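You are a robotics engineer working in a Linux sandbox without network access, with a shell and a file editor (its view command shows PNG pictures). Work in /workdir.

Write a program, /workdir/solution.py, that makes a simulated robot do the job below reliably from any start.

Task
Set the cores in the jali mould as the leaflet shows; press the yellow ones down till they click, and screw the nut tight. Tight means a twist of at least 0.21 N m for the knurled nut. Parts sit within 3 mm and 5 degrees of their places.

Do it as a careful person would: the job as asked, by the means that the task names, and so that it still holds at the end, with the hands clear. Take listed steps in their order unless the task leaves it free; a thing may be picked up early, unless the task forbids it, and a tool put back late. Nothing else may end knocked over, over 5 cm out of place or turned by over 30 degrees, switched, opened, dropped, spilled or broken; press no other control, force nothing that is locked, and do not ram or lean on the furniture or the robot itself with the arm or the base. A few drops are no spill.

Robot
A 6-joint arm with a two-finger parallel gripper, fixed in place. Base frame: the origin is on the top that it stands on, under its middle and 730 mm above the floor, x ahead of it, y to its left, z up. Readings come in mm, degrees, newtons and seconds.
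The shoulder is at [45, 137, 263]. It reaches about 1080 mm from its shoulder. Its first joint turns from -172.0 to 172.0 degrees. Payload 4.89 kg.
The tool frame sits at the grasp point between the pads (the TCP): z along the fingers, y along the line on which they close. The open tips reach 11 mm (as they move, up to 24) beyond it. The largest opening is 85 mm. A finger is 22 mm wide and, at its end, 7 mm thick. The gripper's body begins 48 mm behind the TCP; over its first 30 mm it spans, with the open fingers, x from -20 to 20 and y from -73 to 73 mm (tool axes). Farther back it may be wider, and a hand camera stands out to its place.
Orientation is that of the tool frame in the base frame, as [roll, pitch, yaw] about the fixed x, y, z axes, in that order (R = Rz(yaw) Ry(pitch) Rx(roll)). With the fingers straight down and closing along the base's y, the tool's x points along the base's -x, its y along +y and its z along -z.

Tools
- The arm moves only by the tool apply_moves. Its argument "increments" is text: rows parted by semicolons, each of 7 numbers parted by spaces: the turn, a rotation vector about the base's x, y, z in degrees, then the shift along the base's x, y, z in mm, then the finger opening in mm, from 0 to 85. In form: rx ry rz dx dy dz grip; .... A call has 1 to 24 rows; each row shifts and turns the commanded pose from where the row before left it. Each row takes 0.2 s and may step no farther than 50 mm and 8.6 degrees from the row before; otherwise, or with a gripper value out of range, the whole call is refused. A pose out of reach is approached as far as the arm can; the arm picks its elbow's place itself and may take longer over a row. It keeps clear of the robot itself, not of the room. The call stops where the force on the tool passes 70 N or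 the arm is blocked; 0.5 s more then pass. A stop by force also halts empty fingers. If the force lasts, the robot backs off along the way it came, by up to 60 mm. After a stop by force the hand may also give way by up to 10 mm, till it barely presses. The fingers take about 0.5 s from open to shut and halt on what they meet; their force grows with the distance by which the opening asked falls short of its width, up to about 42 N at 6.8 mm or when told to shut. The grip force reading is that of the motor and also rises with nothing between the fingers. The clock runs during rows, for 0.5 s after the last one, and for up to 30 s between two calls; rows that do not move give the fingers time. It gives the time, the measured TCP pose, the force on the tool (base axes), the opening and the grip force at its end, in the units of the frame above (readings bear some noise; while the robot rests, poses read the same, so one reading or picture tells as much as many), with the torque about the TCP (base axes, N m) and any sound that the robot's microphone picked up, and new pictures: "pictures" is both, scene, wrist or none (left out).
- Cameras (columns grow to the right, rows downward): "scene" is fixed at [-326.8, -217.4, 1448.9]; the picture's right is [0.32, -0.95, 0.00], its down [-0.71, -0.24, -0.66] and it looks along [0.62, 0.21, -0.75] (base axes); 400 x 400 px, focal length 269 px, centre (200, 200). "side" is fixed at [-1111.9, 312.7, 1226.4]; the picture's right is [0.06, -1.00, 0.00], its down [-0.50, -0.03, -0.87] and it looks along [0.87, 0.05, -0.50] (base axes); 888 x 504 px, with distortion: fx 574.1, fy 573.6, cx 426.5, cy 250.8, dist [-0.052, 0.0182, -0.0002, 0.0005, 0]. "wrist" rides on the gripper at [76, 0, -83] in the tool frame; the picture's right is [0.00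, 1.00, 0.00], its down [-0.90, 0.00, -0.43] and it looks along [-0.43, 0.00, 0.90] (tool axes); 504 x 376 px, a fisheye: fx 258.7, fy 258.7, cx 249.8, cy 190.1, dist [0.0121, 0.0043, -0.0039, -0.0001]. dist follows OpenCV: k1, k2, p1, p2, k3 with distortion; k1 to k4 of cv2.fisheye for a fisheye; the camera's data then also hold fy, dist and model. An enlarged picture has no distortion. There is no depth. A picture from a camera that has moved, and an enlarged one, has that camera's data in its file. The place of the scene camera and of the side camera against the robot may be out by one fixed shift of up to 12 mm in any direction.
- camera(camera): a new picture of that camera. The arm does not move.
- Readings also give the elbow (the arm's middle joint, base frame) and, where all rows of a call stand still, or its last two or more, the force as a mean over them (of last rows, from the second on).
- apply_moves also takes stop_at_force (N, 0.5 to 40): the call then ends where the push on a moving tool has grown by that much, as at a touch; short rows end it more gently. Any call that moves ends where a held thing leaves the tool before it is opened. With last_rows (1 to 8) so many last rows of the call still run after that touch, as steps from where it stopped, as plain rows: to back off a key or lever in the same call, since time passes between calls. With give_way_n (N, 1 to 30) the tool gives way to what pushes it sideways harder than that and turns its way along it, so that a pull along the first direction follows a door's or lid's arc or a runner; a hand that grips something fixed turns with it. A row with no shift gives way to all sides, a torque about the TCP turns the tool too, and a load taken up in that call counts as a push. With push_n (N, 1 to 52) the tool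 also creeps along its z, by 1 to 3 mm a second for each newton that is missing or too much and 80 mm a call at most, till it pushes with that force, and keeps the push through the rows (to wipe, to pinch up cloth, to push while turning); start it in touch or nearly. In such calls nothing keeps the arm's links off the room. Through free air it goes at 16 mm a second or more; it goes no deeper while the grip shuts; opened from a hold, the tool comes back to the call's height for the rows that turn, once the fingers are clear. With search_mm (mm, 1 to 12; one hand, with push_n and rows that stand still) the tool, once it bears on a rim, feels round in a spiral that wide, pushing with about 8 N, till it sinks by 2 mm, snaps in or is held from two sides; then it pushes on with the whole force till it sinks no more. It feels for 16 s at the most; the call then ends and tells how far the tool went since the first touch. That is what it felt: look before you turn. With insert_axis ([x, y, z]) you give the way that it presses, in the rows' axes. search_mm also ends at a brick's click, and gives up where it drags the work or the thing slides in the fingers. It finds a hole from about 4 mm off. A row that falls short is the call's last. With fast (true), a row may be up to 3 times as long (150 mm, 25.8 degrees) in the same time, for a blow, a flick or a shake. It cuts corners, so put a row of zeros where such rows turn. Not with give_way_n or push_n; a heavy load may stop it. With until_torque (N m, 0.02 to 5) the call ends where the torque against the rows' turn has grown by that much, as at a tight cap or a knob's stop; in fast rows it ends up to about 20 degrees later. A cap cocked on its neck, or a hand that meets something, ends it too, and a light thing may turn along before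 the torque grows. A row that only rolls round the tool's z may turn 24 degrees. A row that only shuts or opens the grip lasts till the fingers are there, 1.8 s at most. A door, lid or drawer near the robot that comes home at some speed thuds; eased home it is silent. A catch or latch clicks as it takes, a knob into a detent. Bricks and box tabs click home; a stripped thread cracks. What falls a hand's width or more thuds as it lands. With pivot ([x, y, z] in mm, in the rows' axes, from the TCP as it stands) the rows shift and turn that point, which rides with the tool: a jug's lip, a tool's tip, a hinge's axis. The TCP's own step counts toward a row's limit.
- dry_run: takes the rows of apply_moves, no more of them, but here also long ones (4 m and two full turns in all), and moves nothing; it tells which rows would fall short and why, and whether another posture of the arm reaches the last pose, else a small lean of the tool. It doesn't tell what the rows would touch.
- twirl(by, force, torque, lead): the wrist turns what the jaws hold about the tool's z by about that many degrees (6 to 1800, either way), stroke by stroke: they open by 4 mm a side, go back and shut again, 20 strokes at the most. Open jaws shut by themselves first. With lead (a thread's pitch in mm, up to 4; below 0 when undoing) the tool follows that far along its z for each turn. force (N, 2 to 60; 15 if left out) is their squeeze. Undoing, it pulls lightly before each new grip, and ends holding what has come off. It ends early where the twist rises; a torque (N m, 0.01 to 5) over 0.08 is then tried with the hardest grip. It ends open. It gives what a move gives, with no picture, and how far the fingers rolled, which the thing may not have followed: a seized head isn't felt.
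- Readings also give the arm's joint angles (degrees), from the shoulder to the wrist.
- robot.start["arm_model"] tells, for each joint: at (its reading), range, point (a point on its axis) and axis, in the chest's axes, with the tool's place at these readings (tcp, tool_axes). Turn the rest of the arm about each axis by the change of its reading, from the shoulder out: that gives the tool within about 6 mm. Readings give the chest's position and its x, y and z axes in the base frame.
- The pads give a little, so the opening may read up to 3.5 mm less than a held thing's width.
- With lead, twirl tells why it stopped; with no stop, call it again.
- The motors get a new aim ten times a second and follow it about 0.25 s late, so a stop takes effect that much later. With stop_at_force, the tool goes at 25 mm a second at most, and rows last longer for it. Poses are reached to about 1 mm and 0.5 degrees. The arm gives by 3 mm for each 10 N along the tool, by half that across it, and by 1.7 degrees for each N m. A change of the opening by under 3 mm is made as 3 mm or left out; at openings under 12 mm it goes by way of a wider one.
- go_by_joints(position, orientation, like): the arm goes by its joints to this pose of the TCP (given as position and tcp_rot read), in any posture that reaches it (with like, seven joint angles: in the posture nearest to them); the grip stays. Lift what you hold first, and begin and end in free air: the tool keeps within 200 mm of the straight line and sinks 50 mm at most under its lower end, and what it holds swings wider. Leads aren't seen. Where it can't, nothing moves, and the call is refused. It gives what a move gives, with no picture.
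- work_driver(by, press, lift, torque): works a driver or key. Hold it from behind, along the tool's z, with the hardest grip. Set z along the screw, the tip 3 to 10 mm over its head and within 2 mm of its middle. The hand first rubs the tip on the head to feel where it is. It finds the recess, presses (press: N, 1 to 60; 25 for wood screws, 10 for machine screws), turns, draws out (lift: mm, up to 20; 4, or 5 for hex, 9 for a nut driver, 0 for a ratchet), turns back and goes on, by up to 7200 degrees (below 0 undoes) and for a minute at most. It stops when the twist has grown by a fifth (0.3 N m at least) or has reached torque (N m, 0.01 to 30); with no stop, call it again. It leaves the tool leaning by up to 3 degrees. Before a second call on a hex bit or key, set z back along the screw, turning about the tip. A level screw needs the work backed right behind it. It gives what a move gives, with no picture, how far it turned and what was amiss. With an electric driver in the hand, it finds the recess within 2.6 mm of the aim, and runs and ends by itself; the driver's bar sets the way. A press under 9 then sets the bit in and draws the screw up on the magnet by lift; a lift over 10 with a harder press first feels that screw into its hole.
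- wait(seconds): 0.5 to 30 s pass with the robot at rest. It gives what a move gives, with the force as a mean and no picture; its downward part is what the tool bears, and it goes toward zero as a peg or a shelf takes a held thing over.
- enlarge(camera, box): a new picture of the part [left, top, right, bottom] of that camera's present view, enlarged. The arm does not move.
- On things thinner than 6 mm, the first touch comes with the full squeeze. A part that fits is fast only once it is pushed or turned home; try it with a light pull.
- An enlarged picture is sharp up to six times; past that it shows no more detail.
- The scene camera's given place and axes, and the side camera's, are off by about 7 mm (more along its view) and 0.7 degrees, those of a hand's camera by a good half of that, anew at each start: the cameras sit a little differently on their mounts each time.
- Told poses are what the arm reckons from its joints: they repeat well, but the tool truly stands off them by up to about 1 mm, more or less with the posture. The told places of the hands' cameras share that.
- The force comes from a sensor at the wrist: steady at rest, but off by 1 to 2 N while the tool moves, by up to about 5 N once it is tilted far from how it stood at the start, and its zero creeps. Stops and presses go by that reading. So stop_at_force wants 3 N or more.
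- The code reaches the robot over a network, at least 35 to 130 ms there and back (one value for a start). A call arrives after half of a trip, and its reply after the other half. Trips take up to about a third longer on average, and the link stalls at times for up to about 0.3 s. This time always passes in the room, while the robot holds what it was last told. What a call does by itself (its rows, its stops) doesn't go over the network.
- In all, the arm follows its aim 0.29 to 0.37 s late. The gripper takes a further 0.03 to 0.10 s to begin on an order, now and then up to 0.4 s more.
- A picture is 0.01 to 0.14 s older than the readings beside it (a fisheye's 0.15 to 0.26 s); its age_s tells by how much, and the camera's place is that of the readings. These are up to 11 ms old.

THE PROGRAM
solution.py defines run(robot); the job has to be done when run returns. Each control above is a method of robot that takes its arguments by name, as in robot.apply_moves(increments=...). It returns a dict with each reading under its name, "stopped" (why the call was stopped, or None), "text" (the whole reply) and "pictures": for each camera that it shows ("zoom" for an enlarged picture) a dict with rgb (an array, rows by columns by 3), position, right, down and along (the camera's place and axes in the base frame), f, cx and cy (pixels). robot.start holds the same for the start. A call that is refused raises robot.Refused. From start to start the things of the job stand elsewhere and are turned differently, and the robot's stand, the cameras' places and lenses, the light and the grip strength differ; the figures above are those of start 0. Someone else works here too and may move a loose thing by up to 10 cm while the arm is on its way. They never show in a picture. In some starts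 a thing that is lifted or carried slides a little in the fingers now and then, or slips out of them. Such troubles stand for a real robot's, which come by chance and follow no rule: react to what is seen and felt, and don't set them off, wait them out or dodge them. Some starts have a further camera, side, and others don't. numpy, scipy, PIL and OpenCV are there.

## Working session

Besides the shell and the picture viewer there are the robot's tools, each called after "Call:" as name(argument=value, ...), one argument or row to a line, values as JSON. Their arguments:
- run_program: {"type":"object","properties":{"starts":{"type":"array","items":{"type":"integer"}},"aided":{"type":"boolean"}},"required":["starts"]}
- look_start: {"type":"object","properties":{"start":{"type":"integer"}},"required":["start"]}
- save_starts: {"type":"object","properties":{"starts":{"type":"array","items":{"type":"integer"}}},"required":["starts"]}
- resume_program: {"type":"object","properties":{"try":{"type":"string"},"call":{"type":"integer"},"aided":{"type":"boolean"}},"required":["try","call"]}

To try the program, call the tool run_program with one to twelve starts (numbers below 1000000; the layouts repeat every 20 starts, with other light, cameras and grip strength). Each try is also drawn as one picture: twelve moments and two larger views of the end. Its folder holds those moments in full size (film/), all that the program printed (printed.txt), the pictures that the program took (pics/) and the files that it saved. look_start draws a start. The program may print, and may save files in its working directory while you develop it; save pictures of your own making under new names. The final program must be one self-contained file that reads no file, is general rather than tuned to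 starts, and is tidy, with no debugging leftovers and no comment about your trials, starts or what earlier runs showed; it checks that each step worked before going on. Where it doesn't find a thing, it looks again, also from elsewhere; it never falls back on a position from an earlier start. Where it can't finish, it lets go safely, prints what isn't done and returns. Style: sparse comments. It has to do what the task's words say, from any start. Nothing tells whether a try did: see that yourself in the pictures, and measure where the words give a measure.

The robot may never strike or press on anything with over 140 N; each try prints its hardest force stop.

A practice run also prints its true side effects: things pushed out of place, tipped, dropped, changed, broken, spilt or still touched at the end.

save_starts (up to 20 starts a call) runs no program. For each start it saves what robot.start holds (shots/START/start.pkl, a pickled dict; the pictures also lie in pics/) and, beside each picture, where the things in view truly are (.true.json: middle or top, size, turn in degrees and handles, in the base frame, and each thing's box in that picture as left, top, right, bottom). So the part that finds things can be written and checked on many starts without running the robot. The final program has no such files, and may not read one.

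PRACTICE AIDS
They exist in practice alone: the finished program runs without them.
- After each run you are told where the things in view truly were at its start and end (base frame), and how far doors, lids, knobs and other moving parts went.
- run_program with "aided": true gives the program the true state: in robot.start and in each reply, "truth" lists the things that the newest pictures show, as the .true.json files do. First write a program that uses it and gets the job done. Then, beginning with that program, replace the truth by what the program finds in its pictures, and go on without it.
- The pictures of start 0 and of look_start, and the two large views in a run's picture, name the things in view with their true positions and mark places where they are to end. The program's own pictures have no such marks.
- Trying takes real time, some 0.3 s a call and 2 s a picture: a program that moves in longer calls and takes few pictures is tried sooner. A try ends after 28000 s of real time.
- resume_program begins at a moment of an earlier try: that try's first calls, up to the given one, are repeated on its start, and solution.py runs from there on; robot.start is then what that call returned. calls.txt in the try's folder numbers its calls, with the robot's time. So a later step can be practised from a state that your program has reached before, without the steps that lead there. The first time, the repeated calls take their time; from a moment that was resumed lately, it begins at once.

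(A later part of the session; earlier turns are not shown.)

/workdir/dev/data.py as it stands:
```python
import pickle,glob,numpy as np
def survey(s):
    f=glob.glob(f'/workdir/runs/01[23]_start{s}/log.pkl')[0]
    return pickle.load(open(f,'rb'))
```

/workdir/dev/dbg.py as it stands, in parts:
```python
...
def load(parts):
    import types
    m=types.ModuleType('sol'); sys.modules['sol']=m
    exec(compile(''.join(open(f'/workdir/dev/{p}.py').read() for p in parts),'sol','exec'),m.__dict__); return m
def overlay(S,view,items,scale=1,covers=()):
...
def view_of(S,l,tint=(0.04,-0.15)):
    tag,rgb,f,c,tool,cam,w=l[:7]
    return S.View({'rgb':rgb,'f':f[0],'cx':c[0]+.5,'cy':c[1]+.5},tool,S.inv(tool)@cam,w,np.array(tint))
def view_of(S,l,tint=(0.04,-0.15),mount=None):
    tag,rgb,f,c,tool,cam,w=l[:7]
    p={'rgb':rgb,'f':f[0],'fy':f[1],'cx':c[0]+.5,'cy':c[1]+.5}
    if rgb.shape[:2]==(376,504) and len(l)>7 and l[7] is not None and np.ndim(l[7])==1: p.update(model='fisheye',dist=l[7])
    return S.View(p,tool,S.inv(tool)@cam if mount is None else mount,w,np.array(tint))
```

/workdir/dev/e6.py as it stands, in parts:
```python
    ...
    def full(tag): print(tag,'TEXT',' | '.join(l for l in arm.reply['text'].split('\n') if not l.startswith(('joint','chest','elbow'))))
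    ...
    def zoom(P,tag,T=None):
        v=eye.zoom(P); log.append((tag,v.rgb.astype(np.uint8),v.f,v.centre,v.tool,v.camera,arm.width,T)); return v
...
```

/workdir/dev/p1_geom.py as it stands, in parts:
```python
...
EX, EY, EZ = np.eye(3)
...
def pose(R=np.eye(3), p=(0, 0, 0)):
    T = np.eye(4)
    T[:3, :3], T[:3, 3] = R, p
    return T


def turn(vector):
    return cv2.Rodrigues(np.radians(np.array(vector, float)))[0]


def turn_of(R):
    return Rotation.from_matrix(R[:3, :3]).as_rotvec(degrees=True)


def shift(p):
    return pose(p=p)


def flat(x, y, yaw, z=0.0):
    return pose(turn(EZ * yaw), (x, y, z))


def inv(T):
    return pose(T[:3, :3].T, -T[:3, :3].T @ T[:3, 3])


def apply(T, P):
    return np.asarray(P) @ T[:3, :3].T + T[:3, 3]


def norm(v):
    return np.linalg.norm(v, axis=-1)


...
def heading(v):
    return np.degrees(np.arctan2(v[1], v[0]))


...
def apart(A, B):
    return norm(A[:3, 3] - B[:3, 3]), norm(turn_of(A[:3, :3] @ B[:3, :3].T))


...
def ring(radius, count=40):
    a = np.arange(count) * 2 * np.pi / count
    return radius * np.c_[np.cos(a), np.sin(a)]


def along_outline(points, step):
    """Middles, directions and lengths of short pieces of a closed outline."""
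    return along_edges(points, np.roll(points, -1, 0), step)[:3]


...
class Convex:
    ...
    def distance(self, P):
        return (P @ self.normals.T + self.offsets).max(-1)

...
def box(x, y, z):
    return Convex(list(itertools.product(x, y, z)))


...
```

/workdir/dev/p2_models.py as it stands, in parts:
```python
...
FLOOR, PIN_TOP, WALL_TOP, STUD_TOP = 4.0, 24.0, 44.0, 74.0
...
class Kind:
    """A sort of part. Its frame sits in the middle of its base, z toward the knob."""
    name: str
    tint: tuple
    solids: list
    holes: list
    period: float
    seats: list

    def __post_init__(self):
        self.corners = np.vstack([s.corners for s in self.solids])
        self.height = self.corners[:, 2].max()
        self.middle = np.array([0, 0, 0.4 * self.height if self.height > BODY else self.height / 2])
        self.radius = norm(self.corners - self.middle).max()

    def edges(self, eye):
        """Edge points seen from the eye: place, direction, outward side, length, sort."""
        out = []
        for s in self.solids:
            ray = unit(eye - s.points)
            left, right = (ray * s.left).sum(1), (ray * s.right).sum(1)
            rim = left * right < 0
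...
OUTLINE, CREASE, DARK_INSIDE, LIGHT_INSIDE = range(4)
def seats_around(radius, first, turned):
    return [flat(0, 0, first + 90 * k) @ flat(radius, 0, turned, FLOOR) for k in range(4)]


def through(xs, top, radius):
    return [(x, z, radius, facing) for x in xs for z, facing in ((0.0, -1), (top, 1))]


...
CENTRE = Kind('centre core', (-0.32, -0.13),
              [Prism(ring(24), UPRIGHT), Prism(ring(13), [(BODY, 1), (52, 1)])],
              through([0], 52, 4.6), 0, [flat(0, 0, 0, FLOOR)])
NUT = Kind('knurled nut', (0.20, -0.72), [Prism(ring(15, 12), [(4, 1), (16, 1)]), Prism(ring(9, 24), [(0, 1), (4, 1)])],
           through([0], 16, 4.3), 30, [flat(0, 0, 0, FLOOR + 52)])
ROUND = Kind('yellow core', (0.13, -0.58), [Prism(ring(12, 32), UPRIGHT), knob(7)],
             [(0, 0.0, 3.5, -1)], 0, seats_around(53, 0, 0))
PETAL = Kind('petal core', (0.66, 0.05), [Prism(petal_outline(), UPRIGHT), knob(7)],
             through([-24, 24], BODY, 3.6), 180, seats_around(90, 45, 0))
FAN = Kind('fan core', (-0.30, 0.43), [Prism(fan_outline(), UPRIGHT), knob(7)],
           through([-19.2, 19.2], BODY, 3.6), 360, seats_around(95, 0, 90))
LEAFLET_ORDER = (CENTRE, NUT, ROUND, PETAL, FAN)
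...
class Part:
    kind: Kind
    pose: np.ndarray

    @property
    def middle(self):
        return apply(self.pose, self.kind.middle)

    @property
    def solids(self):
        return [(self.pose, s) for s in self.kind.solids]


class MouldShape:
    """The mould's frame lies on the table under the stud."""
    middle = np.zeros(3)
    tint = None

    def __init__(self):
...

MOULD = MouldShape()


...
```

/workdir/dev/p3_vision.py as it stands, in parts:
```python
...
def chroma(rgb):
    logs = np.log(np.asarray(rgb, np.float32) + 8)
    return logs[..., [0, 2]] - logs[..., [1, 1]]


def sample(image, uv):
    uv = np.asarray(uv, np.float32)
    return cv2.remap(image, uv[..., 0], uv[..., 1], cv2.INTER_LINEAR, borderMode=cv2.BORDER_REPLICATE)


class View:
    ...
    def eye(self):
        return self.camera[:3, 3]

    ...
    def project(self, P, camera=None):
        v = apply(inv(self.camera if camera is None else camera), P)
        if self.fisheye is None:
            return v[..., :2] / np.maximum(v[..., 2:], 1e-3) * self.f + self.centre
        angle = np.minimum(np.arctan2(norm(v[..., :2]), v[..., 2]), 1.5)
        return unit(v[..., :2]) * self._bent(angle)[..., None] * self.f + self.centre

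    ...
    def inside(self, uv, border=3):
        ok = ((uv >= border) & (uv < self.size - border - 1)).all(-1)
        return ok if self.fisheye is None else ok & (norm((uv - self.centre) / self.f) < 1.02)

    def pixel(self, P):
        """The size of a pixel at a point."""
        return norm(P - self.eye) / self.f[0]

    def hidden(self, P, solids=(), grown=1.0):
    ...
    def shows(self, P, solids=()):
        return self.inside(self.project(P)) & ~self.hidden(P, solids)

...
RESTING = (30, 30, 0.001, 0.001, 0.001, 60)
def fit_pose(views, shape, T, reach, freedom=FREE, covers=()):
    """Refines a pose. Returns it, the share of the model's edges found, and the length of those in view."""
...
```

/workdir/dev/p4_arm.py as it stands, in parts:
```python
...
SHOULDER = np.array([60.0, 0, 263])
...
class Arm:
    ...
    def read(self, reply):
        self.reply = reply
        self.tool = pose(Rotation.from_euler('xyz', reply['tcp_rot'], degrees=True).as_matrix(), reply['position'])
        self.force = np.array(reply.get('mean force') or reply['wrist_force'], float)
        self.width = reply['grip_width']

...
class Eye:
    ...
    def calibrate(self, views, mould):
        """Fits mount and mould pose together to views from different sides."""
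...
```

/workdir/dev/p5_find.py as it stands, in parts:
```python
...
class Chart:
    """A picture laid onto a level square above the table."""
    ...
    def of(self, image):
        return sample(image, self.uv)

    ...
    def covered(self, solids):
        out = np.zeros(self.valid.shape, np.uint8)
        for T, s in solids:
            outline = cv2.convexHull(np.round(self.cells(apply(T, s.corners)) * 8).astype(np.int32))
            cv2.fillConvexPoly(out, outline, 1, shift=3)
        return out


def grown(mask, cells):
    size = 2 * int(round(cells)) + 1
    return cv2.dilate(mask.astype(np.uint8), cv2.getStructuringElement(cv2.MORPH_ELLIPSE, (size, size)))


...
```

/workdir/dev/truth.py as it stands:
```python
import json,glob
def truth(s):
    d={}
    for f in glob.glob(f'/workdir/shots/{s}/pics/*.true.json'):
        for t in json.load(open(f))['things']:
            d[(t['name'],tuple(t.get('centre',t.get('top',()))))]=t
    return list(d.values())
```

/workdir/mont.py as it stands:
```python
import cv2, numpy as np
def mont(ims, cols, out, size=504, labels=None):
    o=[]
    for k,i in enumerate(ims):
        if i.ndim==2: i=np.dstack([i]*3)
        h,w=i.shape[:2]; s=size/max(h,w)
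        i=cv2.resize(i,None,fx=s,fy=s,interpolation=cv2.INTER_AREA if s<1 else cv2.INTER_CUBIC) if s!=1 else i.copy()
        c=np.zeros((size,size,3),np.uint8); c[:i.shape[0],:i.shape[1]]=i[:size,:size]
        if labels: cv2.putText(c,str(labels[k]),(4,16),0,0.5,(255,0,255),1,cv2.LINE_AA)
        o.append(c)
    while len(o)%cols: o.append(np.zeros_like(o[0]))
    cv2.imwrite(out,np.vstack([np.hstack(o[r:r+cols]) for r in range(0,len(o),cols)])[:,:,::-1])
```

```bash
cd /workdir && python - <<'E'
import cv2,glob
from mont import mont
fs=sorted(glob.glob('runs/003_start1/pics/*zoom.png'))+sorted(glob.glob('runs/004_start1/pics/*zoom.png'))[:3]
print(fs)
mont([cv2.imread(f)[:,:,::-1] for f in fs],4,'m.png',450,[f[-14:] for f in fs])
E
```

```text
['runs/003_start1/pics/003_zoom.png', 'runs/003_start1/pics/004_zoom.png', 'runs/003_start1/pics/005_zoom.png', 'runs/003_start1/pics/006_zoom.png', 'runs/003_start1/pics/007_zoom.png', 'runs/004_start1/pics/004_zoom.png', 'runs/004_start1/pics/005_zoom.png', 'runs/004_start1/pics/006_zoom.png']
```

View /workdir/m.png

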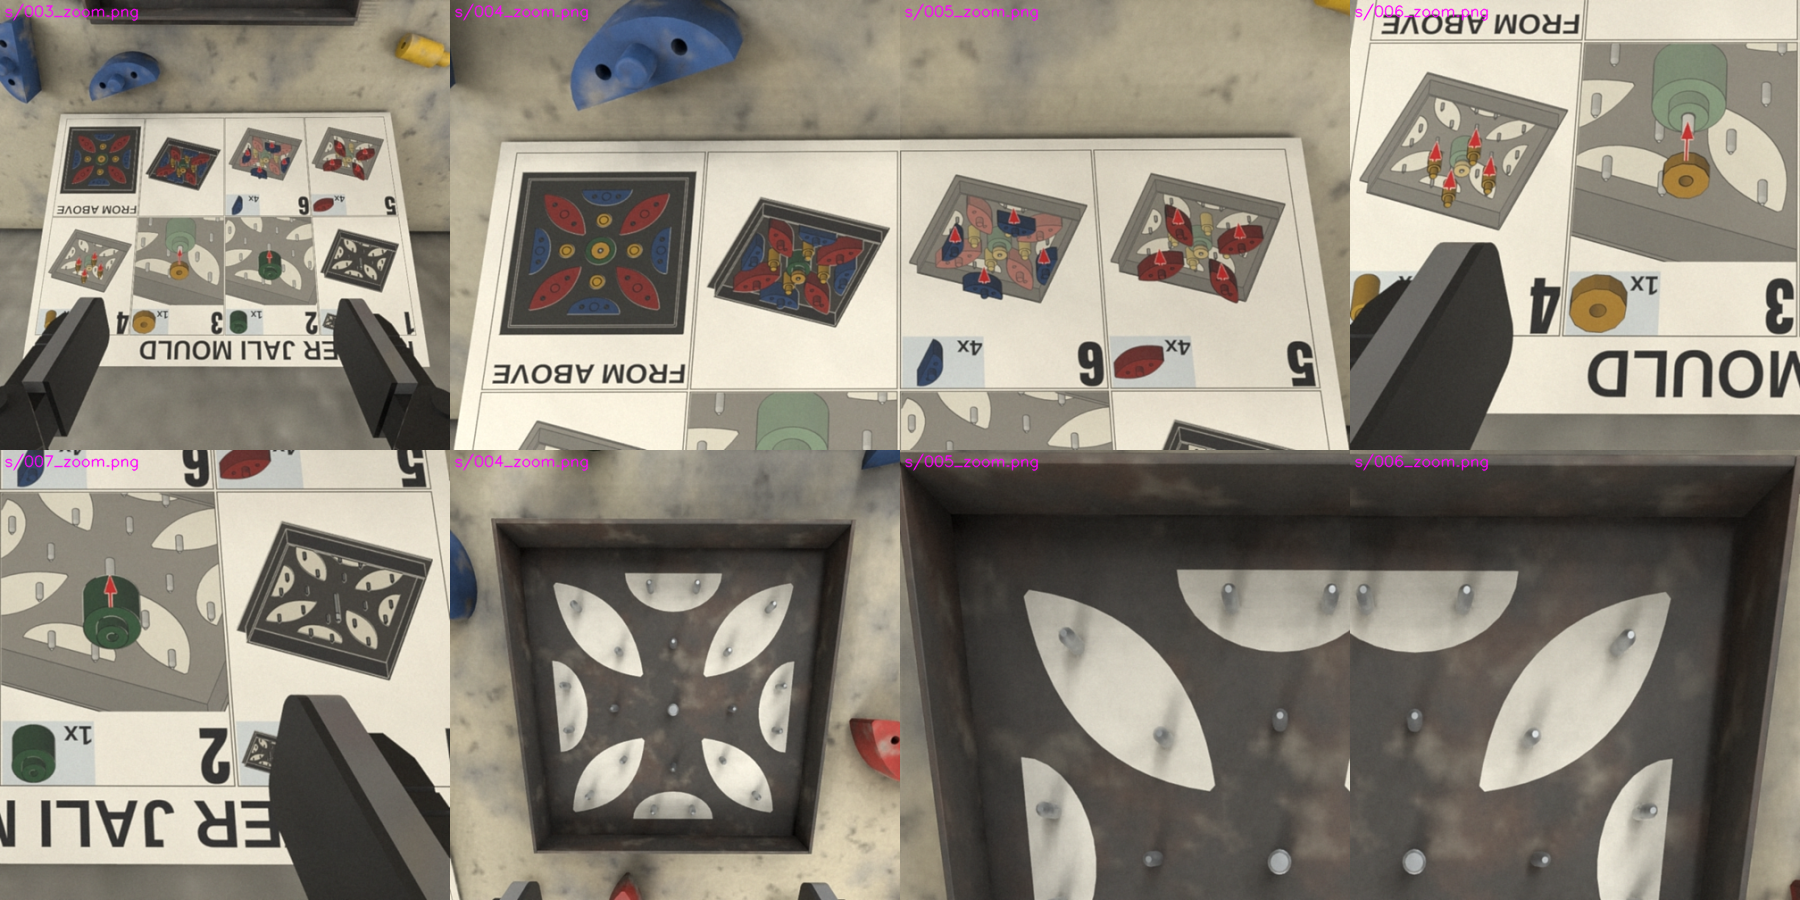

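```bash
cd /workdir/dev && cat > t11.py <<'E'
from dbg import *
from data import *
S=load(['p1_geom','p2_models','p3_vision','p4_arm','p5_find'])
out={}
for s in range(20):
    log,M,X=survey(s)
    told=S.inv(log[0][4])@log[0][5]
    class E(S.Eye):
        def __init__(self): self.mount=told
    e=E(); V=[view_of(S,l,mount=told) for l in log if l[0]=='cal']
    M=e.calibrate(V,M); out[s]=(M,e.mount); print(s,M[:3,3],S.turn_of(M),e.mount[:3,3]-told[:3,3],S.turn_of(S.inv(told)@e.mount))
pickle.dump(out,open('cal.pkl','wb'))
E
time python t11.py
```

```text
0 [ 500.35 -339.84   -0.59] [ 0.04 -0.04  0.  ] [ 5.01  1.12 -8.3 ] [-0.55  0.09  0.01]
1 [ 550.2  -339.43    0.26] [0.01 0.1  0.12] [0.7  1.68 4.37] [ 0.06  0.19 -0.34]
2 [ 549.94 -340.42   -0.17] [ 0.    0.03 -0.19] [ 0.35 -3.19 -2.34] [-0.23 -0.25  0.18]
3 [ 499.9  -339.48    0.25] [-0.05  0.1   0.37] [-1.76 -0.11  1.61] [ 0.35 -0.2  -0.7 ]
4 [ 500.04 -290.24    0.79] [-0.06  0.04  0.08] [-0.48 -3.05 -8.73] [-0.52 -0.35 -0.07]
5 [ 501.05 -340.81   -0.29] [-0.09 -0.08 -0.04] [ 0.61 -0.31 -2.68] [-0.28  0.3   0.1 ]
6 [ 498.87 -338.69    0.85] [0.19 0.23 0.31] [ 3.13 -0.65  2.37] [0.09 0.15 0.03]
7 [ 549.69 -339.82    0.54] [-0.05  0.09  0.12] [ 7.37  0.21 -6.52] [-0.1  -0.45 -0.26]
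8 [ 550.7  -339.97   -0.02] [-0.    0.06 -0.13] [0.02 3.09 5.24] [-0.01  0.14  0.69]
9 [ 502.52 -275.92   -0.24] [-0.04 -0.01 44.99] [-4.34  1.28  5.02] [ 0.23 -0.29 -0.28]
10 [ 600.47 -340.39   -0.59] [-0.06  0.06 -0.11] [-1.77  0.09  2.59] [-0.08 -0.15 -0.34]
11 [ 260.09 -449.61   -1.39] [0.13 0.1  0.05] [-0.99  0.76 -1.15] [ 0.15 -0.09  0.1 ]
12 [558.61 147.78   0.07] [-0.07  0.01 45.18] [-2.7   0.13  6.81] [-0.27 -0.08  0.08]
13 [ 600.05 -340.33   -0.68] [-0.    0.01 -0.01] [0.96 2.   1.22] [ 0.15  0.28 -0.09]
14 [ 549.99 -239.61   -0.87] [ 0.09 -0.04 -0.21] [ 1.66 -3.43  8.54] [-0.2   0.07  0.14]
15 [ 500.09 -340.1    -0.03] [0.02 0.04 0.16] [-0.34  0.07 -1.34] [ 0.09 -0.1  -0.22]
16 [ 600.33 -290.7    -0.7 ] [ 0.03 -0.01 -0.22] [ 2.27 -0.79  6.67] [ 0.02 -0.66  0.12]
17 [ 450.29 -339.97   -0.96] [ 0.02  0.   -0.04] [-0.14  3.98  3.37] [ 0.21  0.21 -0.09]
18 [ 500.22 -290.33   -1.75] [ 0.07 -0.05 -0.4 ] [ 8.95 -0.45 -7.73] [-0.67  0.23  0.72]
19 [ 498.91 -289.63   -0.07] [0.04 0.2  0.45] [0.01 4.23 0.07] [ 0.17  0.09 -0.38]
real	0m17.840s
user	0m25.338s
sys	0m0.092s
```

```bash
cd /workdir/dev && cat >> data.py <<'E'
import dbg
CAL=pickle.load(open('/workdir/dev/cal.pkl','rb'))
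def views(S,s,tag='wide',tint=(0,0)):
    log,_,_=survey(s); M,X=CAL[s]
    return [dbg.view_of(S,l,tint=tint,mount=X) for l in log if l[0]==tag],M
E
cat > t12.py <<'E'
from dbg import *
from data import *
S=load(['p1_geom','p2_models','p3_vision','p4_arm','p5_find'])
ims=[];lab=[]
for s,ks in ((17,(0,1,3)),(19,(0,1,3)),(12,(0,3))):
    V,M=views(S,s)
    for k in ks:
        c=S.Chart(V[k],np.array([0,-50.]),350,1.4,100)
        im=np.clip((c.of(V[k].rgb)/255)**0.7*255,0,255).astype(np.uint8); im[~c.valid]=0
        for g in range(-400,401,100):
            x=int((g-c.corner[0])/c.step); y=int((g-c.corner[1])/c.step)
            if 0<=x<500: im[:,x]=(255,0,0) if g==0 else (0,255,0)
            if 0<=y<500: im[y]=(255,0,0) if g==0 else (0,255,0)
        ims.append(im[::-1].copy()); lab.append(f'{s} {k} eye {V[k].eye.round()}')
mont(ims,4,'../m.png',500,lab)
E
python t12.py
```

```text
(no output)
```

View /workdir/m.png

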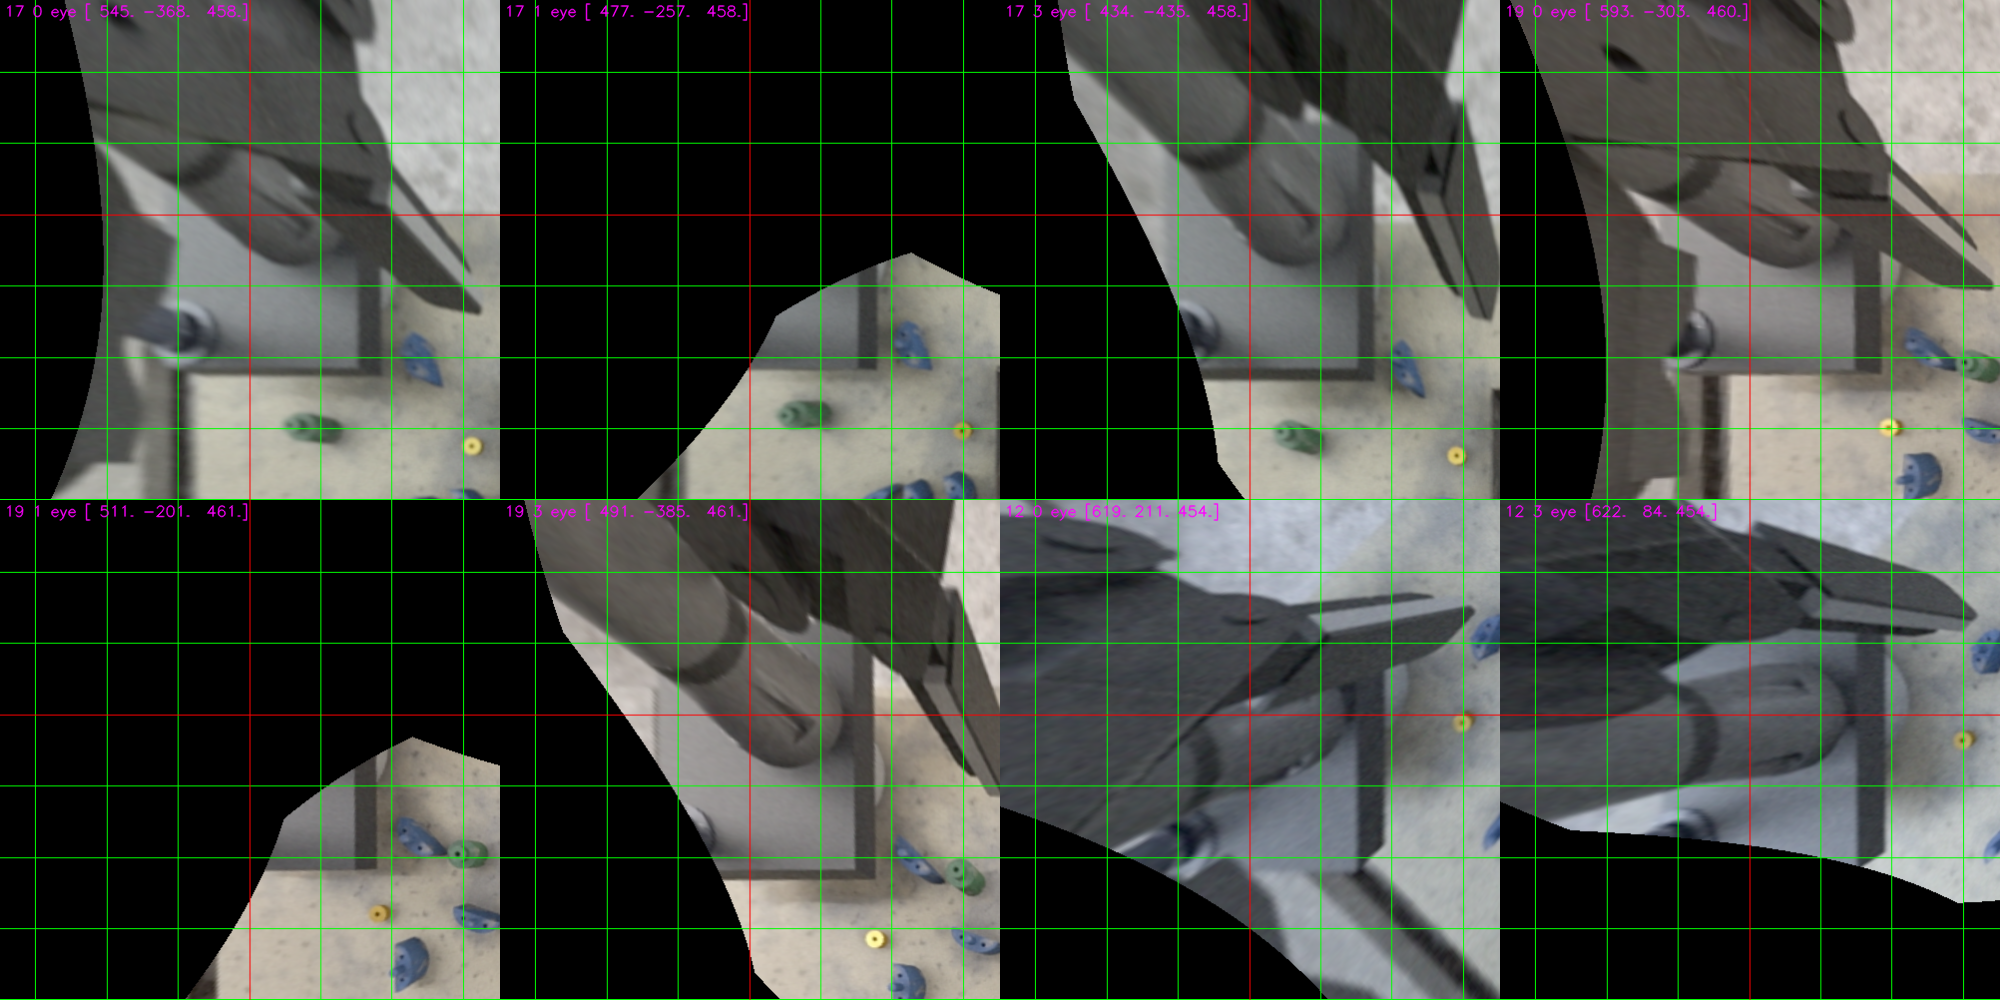

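```bash
cd /workdir/dev && cat > t13.py <<'E'
from dbg import *
from data import *
from truth import truth
S=load(['p1_geom','p2_models','p3_vision','p4_arm','p5_find'])
names=set()
class L:
    middle=np.array([0,74,130.]); tint=None
    def __init__(s):
        s.sheet=np.array([[-210,0,5],[210,0,5],[210,148.5,262],[-210,148.5,262.]])
        s.e=S.along_outline(s.sheet,6.0)
    def edges(s,eye):
        P,t,l=s.e
        return P,t,P-s.middle,l,np.full(len(P),S.LIGHT_INSIDE)
LF=L(); ims=[]
for s in range(20):
    t=[t for t in truth(s) if 'leaf' in t['name']]
    if not t: print(s,'none'); continue
    t=t[0]; 
    if s==0: print(t)
    V,M=views(S,s)
    c=t['centre']; T=S.flat(c[0],c[1],t['turn'] if 'turn' in t else t['yaw'])@S.shift([0,-97,0])
    T2,q,n=S.fit_pose(V,LF,T,12,S.FREE)
    print(s,c,S.apply(S.inv(T),T2[:3,3]),S.turn_of(S.inv(T)@T2),round(q,2),round(n))
    if s in (0,12,17): ims+=[overlay(S,v,[(LF,T2)]) for v in V]
mont(ims,4,'../m.png',504)
E
python -c "
from truth import truth
print([t for t in truth(0) if 'leaf' in t['name']], set(t['name'] for t in truth(0)))"; python t13.py
```

```text
[] {'fan core', 'centre core', 'petal core', 'small round core', 'knurled nut'}
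0 none
1 [554.0, -671.0, 133.0] [-1.24  0.28  0.06] [ 0.21 -0.06 -0.22] 0.93 506
2 none
3 [515.0, -670.0, 133.0] [-2.18 -0.73 -0.02] [-0.15 -0.05 -0.19] 0.95 483
4 none
5 none
6 [493.0, -661.0, 133.0] [ 1.01 -1.52  0.7 ] [-0.23 -0.02  0.83] 0.91 529
7 none
8 none
9 [270.0, -512.0, 133.0] [-0.96  0.05 -0.83] [ 0.31 -0.02 -0.34] 0.95 611
10 none
11 none
12 none
13 [600.0, -662.0, 133.0] [-0.82  0.85 -0.57] [ 0.11  0.09 -0.29] 0.91 548
14 [564.0, -537.0, 133.0] [ 1.39  0.49 -1.18] [-0.04 -0.06  0.11] 0.92 603
15 none
16 none
17 [387.0, -637.0, 133.0] [ 0.69  1.17 -1.42] [ 0.18 -0.06  0.25] 0.9 575
18 [513.0, -613.0, 133.0] [ 0.57  0.87 -1.28] [-0.13  0.15 -0.67] 0.88 580
19 [469.0, -605.0, 133.0] [-1.04  0.98 -0.72] [ 0.1  -0.28  0.55] 0.91 570
```

```bash
cd /workdir/dev && python - <<'E'
import re
s=open('p2_models.py').read()
s=s.replace('''    period: float
    seats: list

    def __post_init__(self):
        self.corners = np.vstack([s.corners for s in self.solids])
''','''    period: float
    seats: list
    topples: list

    def __post_init__(self):
        self.corners = np.vstack([s.corners for s in self.solids])
        self.rests = [pose(R, -EZ * (self.corners @ R[2]).min()) for R in (turn(EX * a) for a in [0, *self.topples])]
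''')
s=s.replace("through([0], 52, 4.6), 0, [flat(0, 0, 0, FLOOR)])","through([0], 52, 4.6), 0, [flat(0, 0, 0, FLOOR)], [90, 180])")
s=s.replace("30, [flat(0, 0, 0, FLOOR + 52)])","30, [flat(0, 0, 0, FLOOR + 52)], [90, 180])")
s=s.replace("seats_around(53, 0, 0))","seats_around(53, 0, 0), [90])")
s=s.replace("seats_around(90, 45, 0))","seats_around(90, 45, 0), [90])")
s=s.replace("seats_around(95, 0, 90))","seats_around(95, 0, 90), [90, -90])")
s=s.replace('''MOULD = MouldShape()
''','''class LeafletShape:
    """The leaflet's frame lies under the middle of its front edge, y toward its back."""
    middle = np.array([0, 74, 130.0])
    tint = None

    def __init__(self):
        sheet = np.array([[-210, 0, 5], [210, 0, 5], [210, 148.5, 262], [-210, 148.5, 262]])
        self.stand = Convex([*sheet, *itertools.product((-210, 210), (0, 194), (0,))])
        self.room_wall = box((-1500, 1500), (200, 400), (0, 1500))
        self.outline = along_outline(sheet, 6.0)

    def edges(self, eye):
        P, tangents, lengths = self.outline
        return P, tangents, P - self.middle, lengths, np.full(len(P), LIGHT_INSIDE)


MOULD, LEAFLET = MouldShape(), LeafletShape()
ROBOT_STAND = [box((-150, 153), (-217, 150), (0, 102)), box((-140, -50), (-210, -120), (0, 1500)),
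               box((-15, 135), (-75, 75), (0, 340))]
''')
open('p2_models.py','w').write(s)
E
cat >> p5_find.py <<'E'


def leaflet_guesses(views, mould):
    """Likely poses of the leaflet, from long edges on the table that are bright on their far side."""
    x, y = np.meshgrid(np.arange(-480, 481, 10.0), np.arange(150, 520, 3.0))
    guesses = []
    for yaw in np.arange(0, 360, 2):
        P = apply(flat(*mould[:2, 3], yaw), np.stack([x, y, np.full(x.shape, 5.0)], -1))
        rise = np.zeros((len(x) - 2, x.shape[1]))
        for view in views:
            uv = view.project(P)
            grey = np.log(sample(view.grey, uv) + 10)
            rise += np.clip((grey[2:] - grey[:-2]) / 0.15, 0, 1) * view.inside(uv)[1:-1]
        score = cv2.blur(rise, (43, 1), borderType=cv2.BORDER_CONSTANT)
        row, column = np.unravel_index(score.argmax(), score.shape)
        guesses.append((score[row, column], flat(*P[row + 1, column, :2], yaw)))
    return [T for _, T in sorted(guesses, key=lambda g: -g[0])]


def table_tint(views, mould):
    around = np.vstack([np.c_[ring(r, 90) + mould[:2, 3], np.zeros(90)] for r in range(205, 300, 10)])
    return np.median(np.vstack([chroma(sample(v.rgb, v.project(around[v.shows(around)])[None]))[0] for v in views]), 0)
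E
cat > t14.py <<'E'
from dbg import *
from data import *
import time
S=load(['p1_geom','p2_models','p3_vision','p4_arm','p5_find'])
out={}
for s in range(20):
    V,M=views(S,s); t=time.time()
    G=S.leaflet_guesses(V,M); t1=time.time()-t
    F=[S.fit_pose(V,S.LEAFLET,T,30,S.RESTING) for T in G[:8]]
    T,q,n=max(F,key=lambda f:f[1]); out[s]=T
    print(s,np.array([f[1] for f in F]),S.apply(S.inv(M),T[:3,3]),round(S.heading(T[:3,0])),round(n),round(t1,1),S.table_tint(V,M), S.apply(S.inv(T),G[0][:3,3]))
pickle.dump(out,open('leaf.pkl','wb'))
E
python t14.py
```

```text
0 [0.92 0.92 0.26 0.92 0.27 0.27 0.27 0.27] [  21.41 -235.11    0.75] -179 477 1.3 [ 0.04 -0.12] [-8.59 -1.01 -0.  ]
1 [0.93 0.52 0.12 0.53 0.93 0.13 0.12 0.09] [   2.8  -234.8    -0.21] -179 506 1.3 [ 0.05 -0.13] [ 3.27 -0.83 -0.  ]
2 [0.92 0.92 0.92 0.14 0.35 0.2  0.28 0.25] [  30.73 -226.35    0.19] 179 475 1.2 [ 0.1  -0.17] [10.   -1.35 -0.  ]
3 [0.95 0.95 0.95 0.18 0.59 0.18 0.2  0.27] [  14.16 -232.89   -0.43] -179 483 1.2 [ 0.04 -0.1 ] [-4.38 -1.73 -0.  ]
4 [0.91 0.59 0.91 0.36 0.36 0.36 0.36 0.54] [  67.76 -225.79   -0.96] 180 473 1.2 [ 0.04 -0.1 ] [-1.94 -0.71 -0.  ]
5 [0.92 0.92 0.58 0.2  0.2  0.25 0.25 0.37] [ -28.69 -229.27   -0.03] -178 485 1.2 [ 0.04 -0.09] [ 3.18 -0.08 -0.  ]
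6 [0.91 0.91 0.59 0.29 0.29 0.29 0.27 0.08] [  -2.97 -224.21   -0.11] 178 530 1.2 [-0.   -0.06] [-3.93 -2.16 -0.  ]
7 [0.89 0.89 0.89 0.23 0.4  0.39 0.21 0.08] [   5.85 -231.87   -0.72] 178 515 1.3 [ 0.07 -0.12] [-5.59 -0.48 -0.  ]
8 [0.91 0.91 0.56 0.56 0.09 0.28 0.12 0.08] [ -89.32 -227.58   -0.1 ] -179 519 1.2 [-0.   -0.06] [ 2.25  0.94 -0.  ]
9 [0.95 0.95 0.95 0.46 0.1  0.1  0.55 0.11] [-233.98   -3.5     0.2 ] 135 613 1.3 [ 0.06 -0.14] [-2.46  0.14 -0.  ]
10 [0.91 0.91 0.35 0.31 0.33 0.61 0.32 0.31] [ -40.41 -226.45    0.31] 180 486 1.3 [ 0.17 -0.2 ] [ 9.19 -1.29 -0.  ]
11 [0.95 0.95 0.95 0.11 0.52 0.12 0.14 0.16] [-236.69 -105.5     1.23] 91 596 1.3 [ 0.02 -0.11] [-4.29  0.47  0.  ]
12 [0.92 0.57 0.92 0.33 0.39 0.39 0.32 0.38] [  23.93 -237.89   -0.28] -136 470 1.2 [-0.03 -0.  ] [-1.16 -0.34 -0.  ]
13 [0.9  0.9  0.9  0.1  0.25 0.9  0.23 0.09] [   0.81 -225.28    0.67] 180 547 1.2 [-0.01 -0.1 ] [ 0.78 -0.27 -0.  ]
14 [0.92 0.92 0.92 0.92 0.2  0.09 0.09 0.28] [  18.26 -200.49    1.17] 177 600 1.3 [ 0.06 -0.15] [ 4.49  1.25 -0.  ]
15 [0.95 0.95 0.59 0.12 0.1  0.09 0.35 0.09] [  22.67 -225.32    0.12] -179 520 1.3 [ 0.06 -0.1 ] [ 5.45 -0.85 -0.  ]
16 [0.91 0.55 0.55 0.3  0.24 0.09 0.12 0.24] [  15.35 -232.26    0.83] 179 522 1.1 [ 0.08 -0.14] [ 2.56 -0.7  -0.  ]
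17 [0.91 0.91 0.91 0.24 0.24 0.25 0.46 0.24] [ -60.58 -200.81    1.04] 178 574 1.2 [ 0.01 -0.1 ] [-3.66  1.25 -0.  ]
18 [0.87 0.87 0.87 0.25 0.11 0.34 0.47 0.31] [  19.16 -226.06    2.02] 176 576 1.2 [ 0.  -0.1] [-6.7   0.62 -0.  ]
19 [0.91 0.91 0.91 0.09 0.59 0.19 0.09 0.09] [ -32.25 -218.81    0.12] -178 570 1.2 [ 0.07 -0.12] [ 1.85 -1.85 -0.  ]
```

```bash
cd /workdir/dev && python - <<'E'
s=open('p2_models.py').read()
s=s.replace('''        self.radius = norm(self.corners - self.middle).max()

    def edges(self, eye):
        """Edge points''','''        self.radius = norm(self.corners - self.middle).max()
        grid = np.mgrid[-48:49:6, -18:19:6, 3:58:5].reshape(3, -1).T
        self.inner = grid[np.min([s.distance(grid) for s in self.solids], 0) < -0.9]
        self.skin = np.vstack([s.points[::3] for s in self.solids])

    def edges(self, eye):
        """Edge points''')
s=s.replace('''    pose: np.ndarray

    @property
    def middle(self):
        return apply(self.pose, self.kind.middle)
''','''    pose: np.ndarray
    quality: float = 0.0
    blur: float = np.inf

    @property
    def middle(self):
        return apply(self.pose, self.kind.middle)

    @property
    def corners(self):
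        return apply(self.pose, self.kind.corners)

    def overlaps(self, other):
        P = apply(inv(other.pose) @ self.pose, self.kind.inner)
        return min(s.distance(P).min() for s in other.kind.solids) < -2.5
''')
open('p2_models.py','w').write(s)
E
cat >> p5_find.py <<'E'


def stains(view, tint, middle, solids):
    """Places on the table where the picture has a tint that the known solids do not explain."""
    chart = Chart(view, middle, 720, 3.0, 0)
    mask = (chart.of(view.tinted(tint)) > 0.55) & chart.valid
    mask[mask] = ~view.hidden(chart.points[mask], solids, 2 + 1.5 * view.pixel(middle))
    mask = cv2.morphologyEx(mask.astype(np.uint8), cv2.MORPH_OPEN, np.ones((3, 3), np.uint8))
    _, _, sizes, centres = cv2.connectedComponentsWithStats(mask)
    areas = sizes[:, cv2.CC_STAT_AREA] * chart.step ** 2
    return [np.r_[chart.corner + centres[k] * chart.step, 0] for k in np.argsort(-areas) if k and 200 < areas[k] < 30000]


def resting_guesses(view, kind, spot, solids):
    """Resting poses near a stain, ranked by how well their silhouettes match the tint."""
    chart = Chart(view, spot, 170, 2.0, 0)
    colour = chart.of(view.tinted(kind.tint))
    weight = chart.valid * np.where(view.hidden(chart.points.reshape(-1, 3), solids), 0.15, 1).reshape(colour.shape)
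    filled, spilt = (np.float32(weight * v) for v in (2 * np.minimum(colour / 0.7, 1) - 1, colour))
    guesses = []
    for k, rest in enumerate(kind.rests):
        period = (kind.period or 1) if abs(rest[2, 2]) > 0.9 else 360
        for yaw in np.arange(0, period, 10):
            T = flat(0, 0, yaw) @ rest
            middle = apply(T, kind.middle)
            scale = 1 - middle[2] / view.eye[2]
            T = shift([*(view.eye + (spot - view.eye) * scale - middle)[:2], 0]) @ T
            shape = chart.covered(Part(kind, T).solids)
            left, top, width, height = cv2.boundingRect(grown(shape, 3))
            inside, rim = (np.float32(m[top:top + height, left:left + width]) for m in (shape, grown(shape, 3) - shape))
            score = cv2.matchTemplate(filled, inside, cv2.TM_CCORR) - cv2.matchTemplate(spilt, rim, cv2.TM_CCORR)
            rows, columns = np.indices(score.shape)
            score[np.hypot(rows - top, columns - left) > 25] = -np.inf
            row, column = np.unravel_index(score.argmax(), score.shape)
            moved = np.array([column - left, row - top, 0]) * chart.step * scale
            guesses.append((score[row, column] * (1 if k else 1.03), shift(moved) @ T))
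    out = []
    for _, T in sorted(guesses, key=lambda g: -g[0]):
        if len(out) < 5 and all(apart(T, other)[0] > 15 or apart(T, other)[1] > 25 for other in out):
            out.append(T)
    return out


def colouring(views, part, covers):
    """The share of a part that the best view shows, and the share of what shows that has its tint."""
    P = apply(part.pose, part.kind.inner)
    shown = [v.shows(P, covers) for v in views]
    tinted = sum((sample(v.tinted(part.kind.tint), v.project(P)[None])[0] > 0.35)[s].sum() for v, s in zip(views, shown))
    return max(s.mean() for s in shown), tinted / max(np.sum(shown), 1)


def fit_part(views, kind, T, reach, covers, freedom=RESTING):
    T, quality, _ = fit_pose(views, kind, T, reach, freedom, covers)
    part = Part(kind, T, blur=min(v.pixel(T[:3, 3]) for v in views))
    shown, tinted = colouring(views, part, covers)
    part.quality = quality * np.clip(4 * tinted - 2.8, 0, 1) * min(1, shown / 0.6)
    return part
E
cat > p6_scene.py <<'E'


class Scene:
    """What is known of the work place."""

    def __init__(self):
        self.mould = self.leaflet = None
        self.loose, self.seated = [], {}

    def seat(self, kind, k):
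        return self.mould @ kind.seats[k]

    def parts(self):
        return self.loose + [Part(kind, self.seat(kind, k)) for kind, k in self.seated]

    def solids(self, without=None):
        out = [(np.eye(4), s) for s in ROBOT_STAND]
        if self.mould is not None:
            out += [(self.mould, s) for s in (*MOULD.walls, MOULD.stud)]
        if self.leaflet is not None:
            out.append((self.leaflet, LEAFLET.stand))
        return out + [s for part in self.parts() if part is not without for s in part.solids]

    def possible(self, part):
        near = norm(part.middle - self.mould[:3, 3]) < 650 and norm(part.middle - SHOULDER) < 1150
        return near and part.quality > 0.5

    def notice(self, views):
        """Brings the list of loose parts up to date with pictures."""
        for part in list(self.loose):
            covers = self.solids(part)
            shown, tinted = colouring(views, part, covers)
            if shown > 0.3 and tinted < 0.6:
                self.loose.remove(part)
            elif shown > 0.7 and min(v.pixel(part.middle) for v in views) < 1.2 * part.blur:
                again = fit_part(views, part.kind, part.pose, 4, covers)
                self.loose.remove(part)
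                self.loose += [again] * self.possible(again)
        for view, kinds in itertools.product(views, ([PETAL], [FAN], [CENTRE], [ROUND, NUT])):
            tried = []
            while len(tried) < 10:
                solids = self.solids()
                spots = [p for p in stains(view, kinds[0].tint, self.mould[:3, 3], solids)
                         if all(norm(p - q) > 12 for q in tried)]
                if not spots:
                    break
                tried.append(spots[0])
                self.admit(views, [(kind, T) for kind in kinds for T in resting_guesses(view, kind, spots[0], solids)])

    def admit(self, views, guesses):
        found = []
        for kind, T in guesses:
            rivals = [p for p in self.loose if p.overlaps(Part(kind, T))]
            covers = [s for s in self.solids() if not any(s[0] is p.pose for p in rivals)]
            found.append(fit_part(views, kind, T, 6, covers))
        best = max(found, key=lambda p: p.quality)
        rivals = [p for p in self.loose if p.overlaps(best)]
        if self.possible(best) and all(p.quality < best.quality for p in rivals):
            self.loose = [p for p in self.loose if p not in rivals] + [best]
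E
cat > t15.py <<'E'
from dbg import *
from data import *
from truth import truth
import time
S=load(['p1_geom','p2_models','p3_vision','p4_arm','p5_find','p6_scene'])
LEAF=pickle.load(open('leaf.pkl','rb')); out={}
names={'small round core':'yellow core'}
for s in map(int,sys.argv[1:]):
    V,M=views(S,s); tt=S.table_tint(V,M); V,M=views(S,s,tint=tt); t=time.time()
    sc=S.Scene(); sc.mould=M; sc.leaflet=LEAF[s]; sc.notice(V)
    print(s,round(time.time()-t,1),[sum(p.kind is k for p in sc.loose) for k in S.LEAFLET_ORDER],np.sort([p.quality for p in sc.loose]))
    for p in sc.loose:
        if (p.pose[2,2]<0.9)!=(p.kind is S.ROUND): print('   odd',p.kind.name,p.middle,p.quality)
    for t in truth(s):
        k=names.get(t['name'],t['name']); c=[p for p in sc.loose if p.kind.name==k]
        if k in [x.name for x in S.LEAFLET_ORDER]:
            def cen(p): return S.apply(p.pose,(p.kind.corners.min(0)+p.kind.corners.max(0))/2)
            d=min([S.norm(cen(p)-t['centre']) for p in c]+[999])
            if d>3: print('   off',k,t['centre'],round(d,1))
    pickle.dump((M,LEAF[s],[(p.kind.name,p.pose) for p in sc.loose]),open(f'lay{s}.pkl','wb'))
    mont([overlay(S,v,[(p.kind,p.pose) for p in sc.loose],2) for v in V],2,f'/tmp/o{s}.png',1008)
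E
python t15.py 0 17
```

```text
0 14.7 [1, 1, 3, 4, 4] [0.52 0.57 0.61 0.64 0.74 0.74 0.76 0.77 0.77 0.78 0.78 0.8  0.84]
   off yellow core [760.0, -525.0, 12.0] 203.2
17 14.6 [1, 1, 3, 4, 4] [0.51 0.51 0.58 0.59 0.62 0.65 0.65 0.66 0.72 0.72 0.75 0.79 0.79]
   off yellow core [732.0, -468.0, 12.0] 144.5
```

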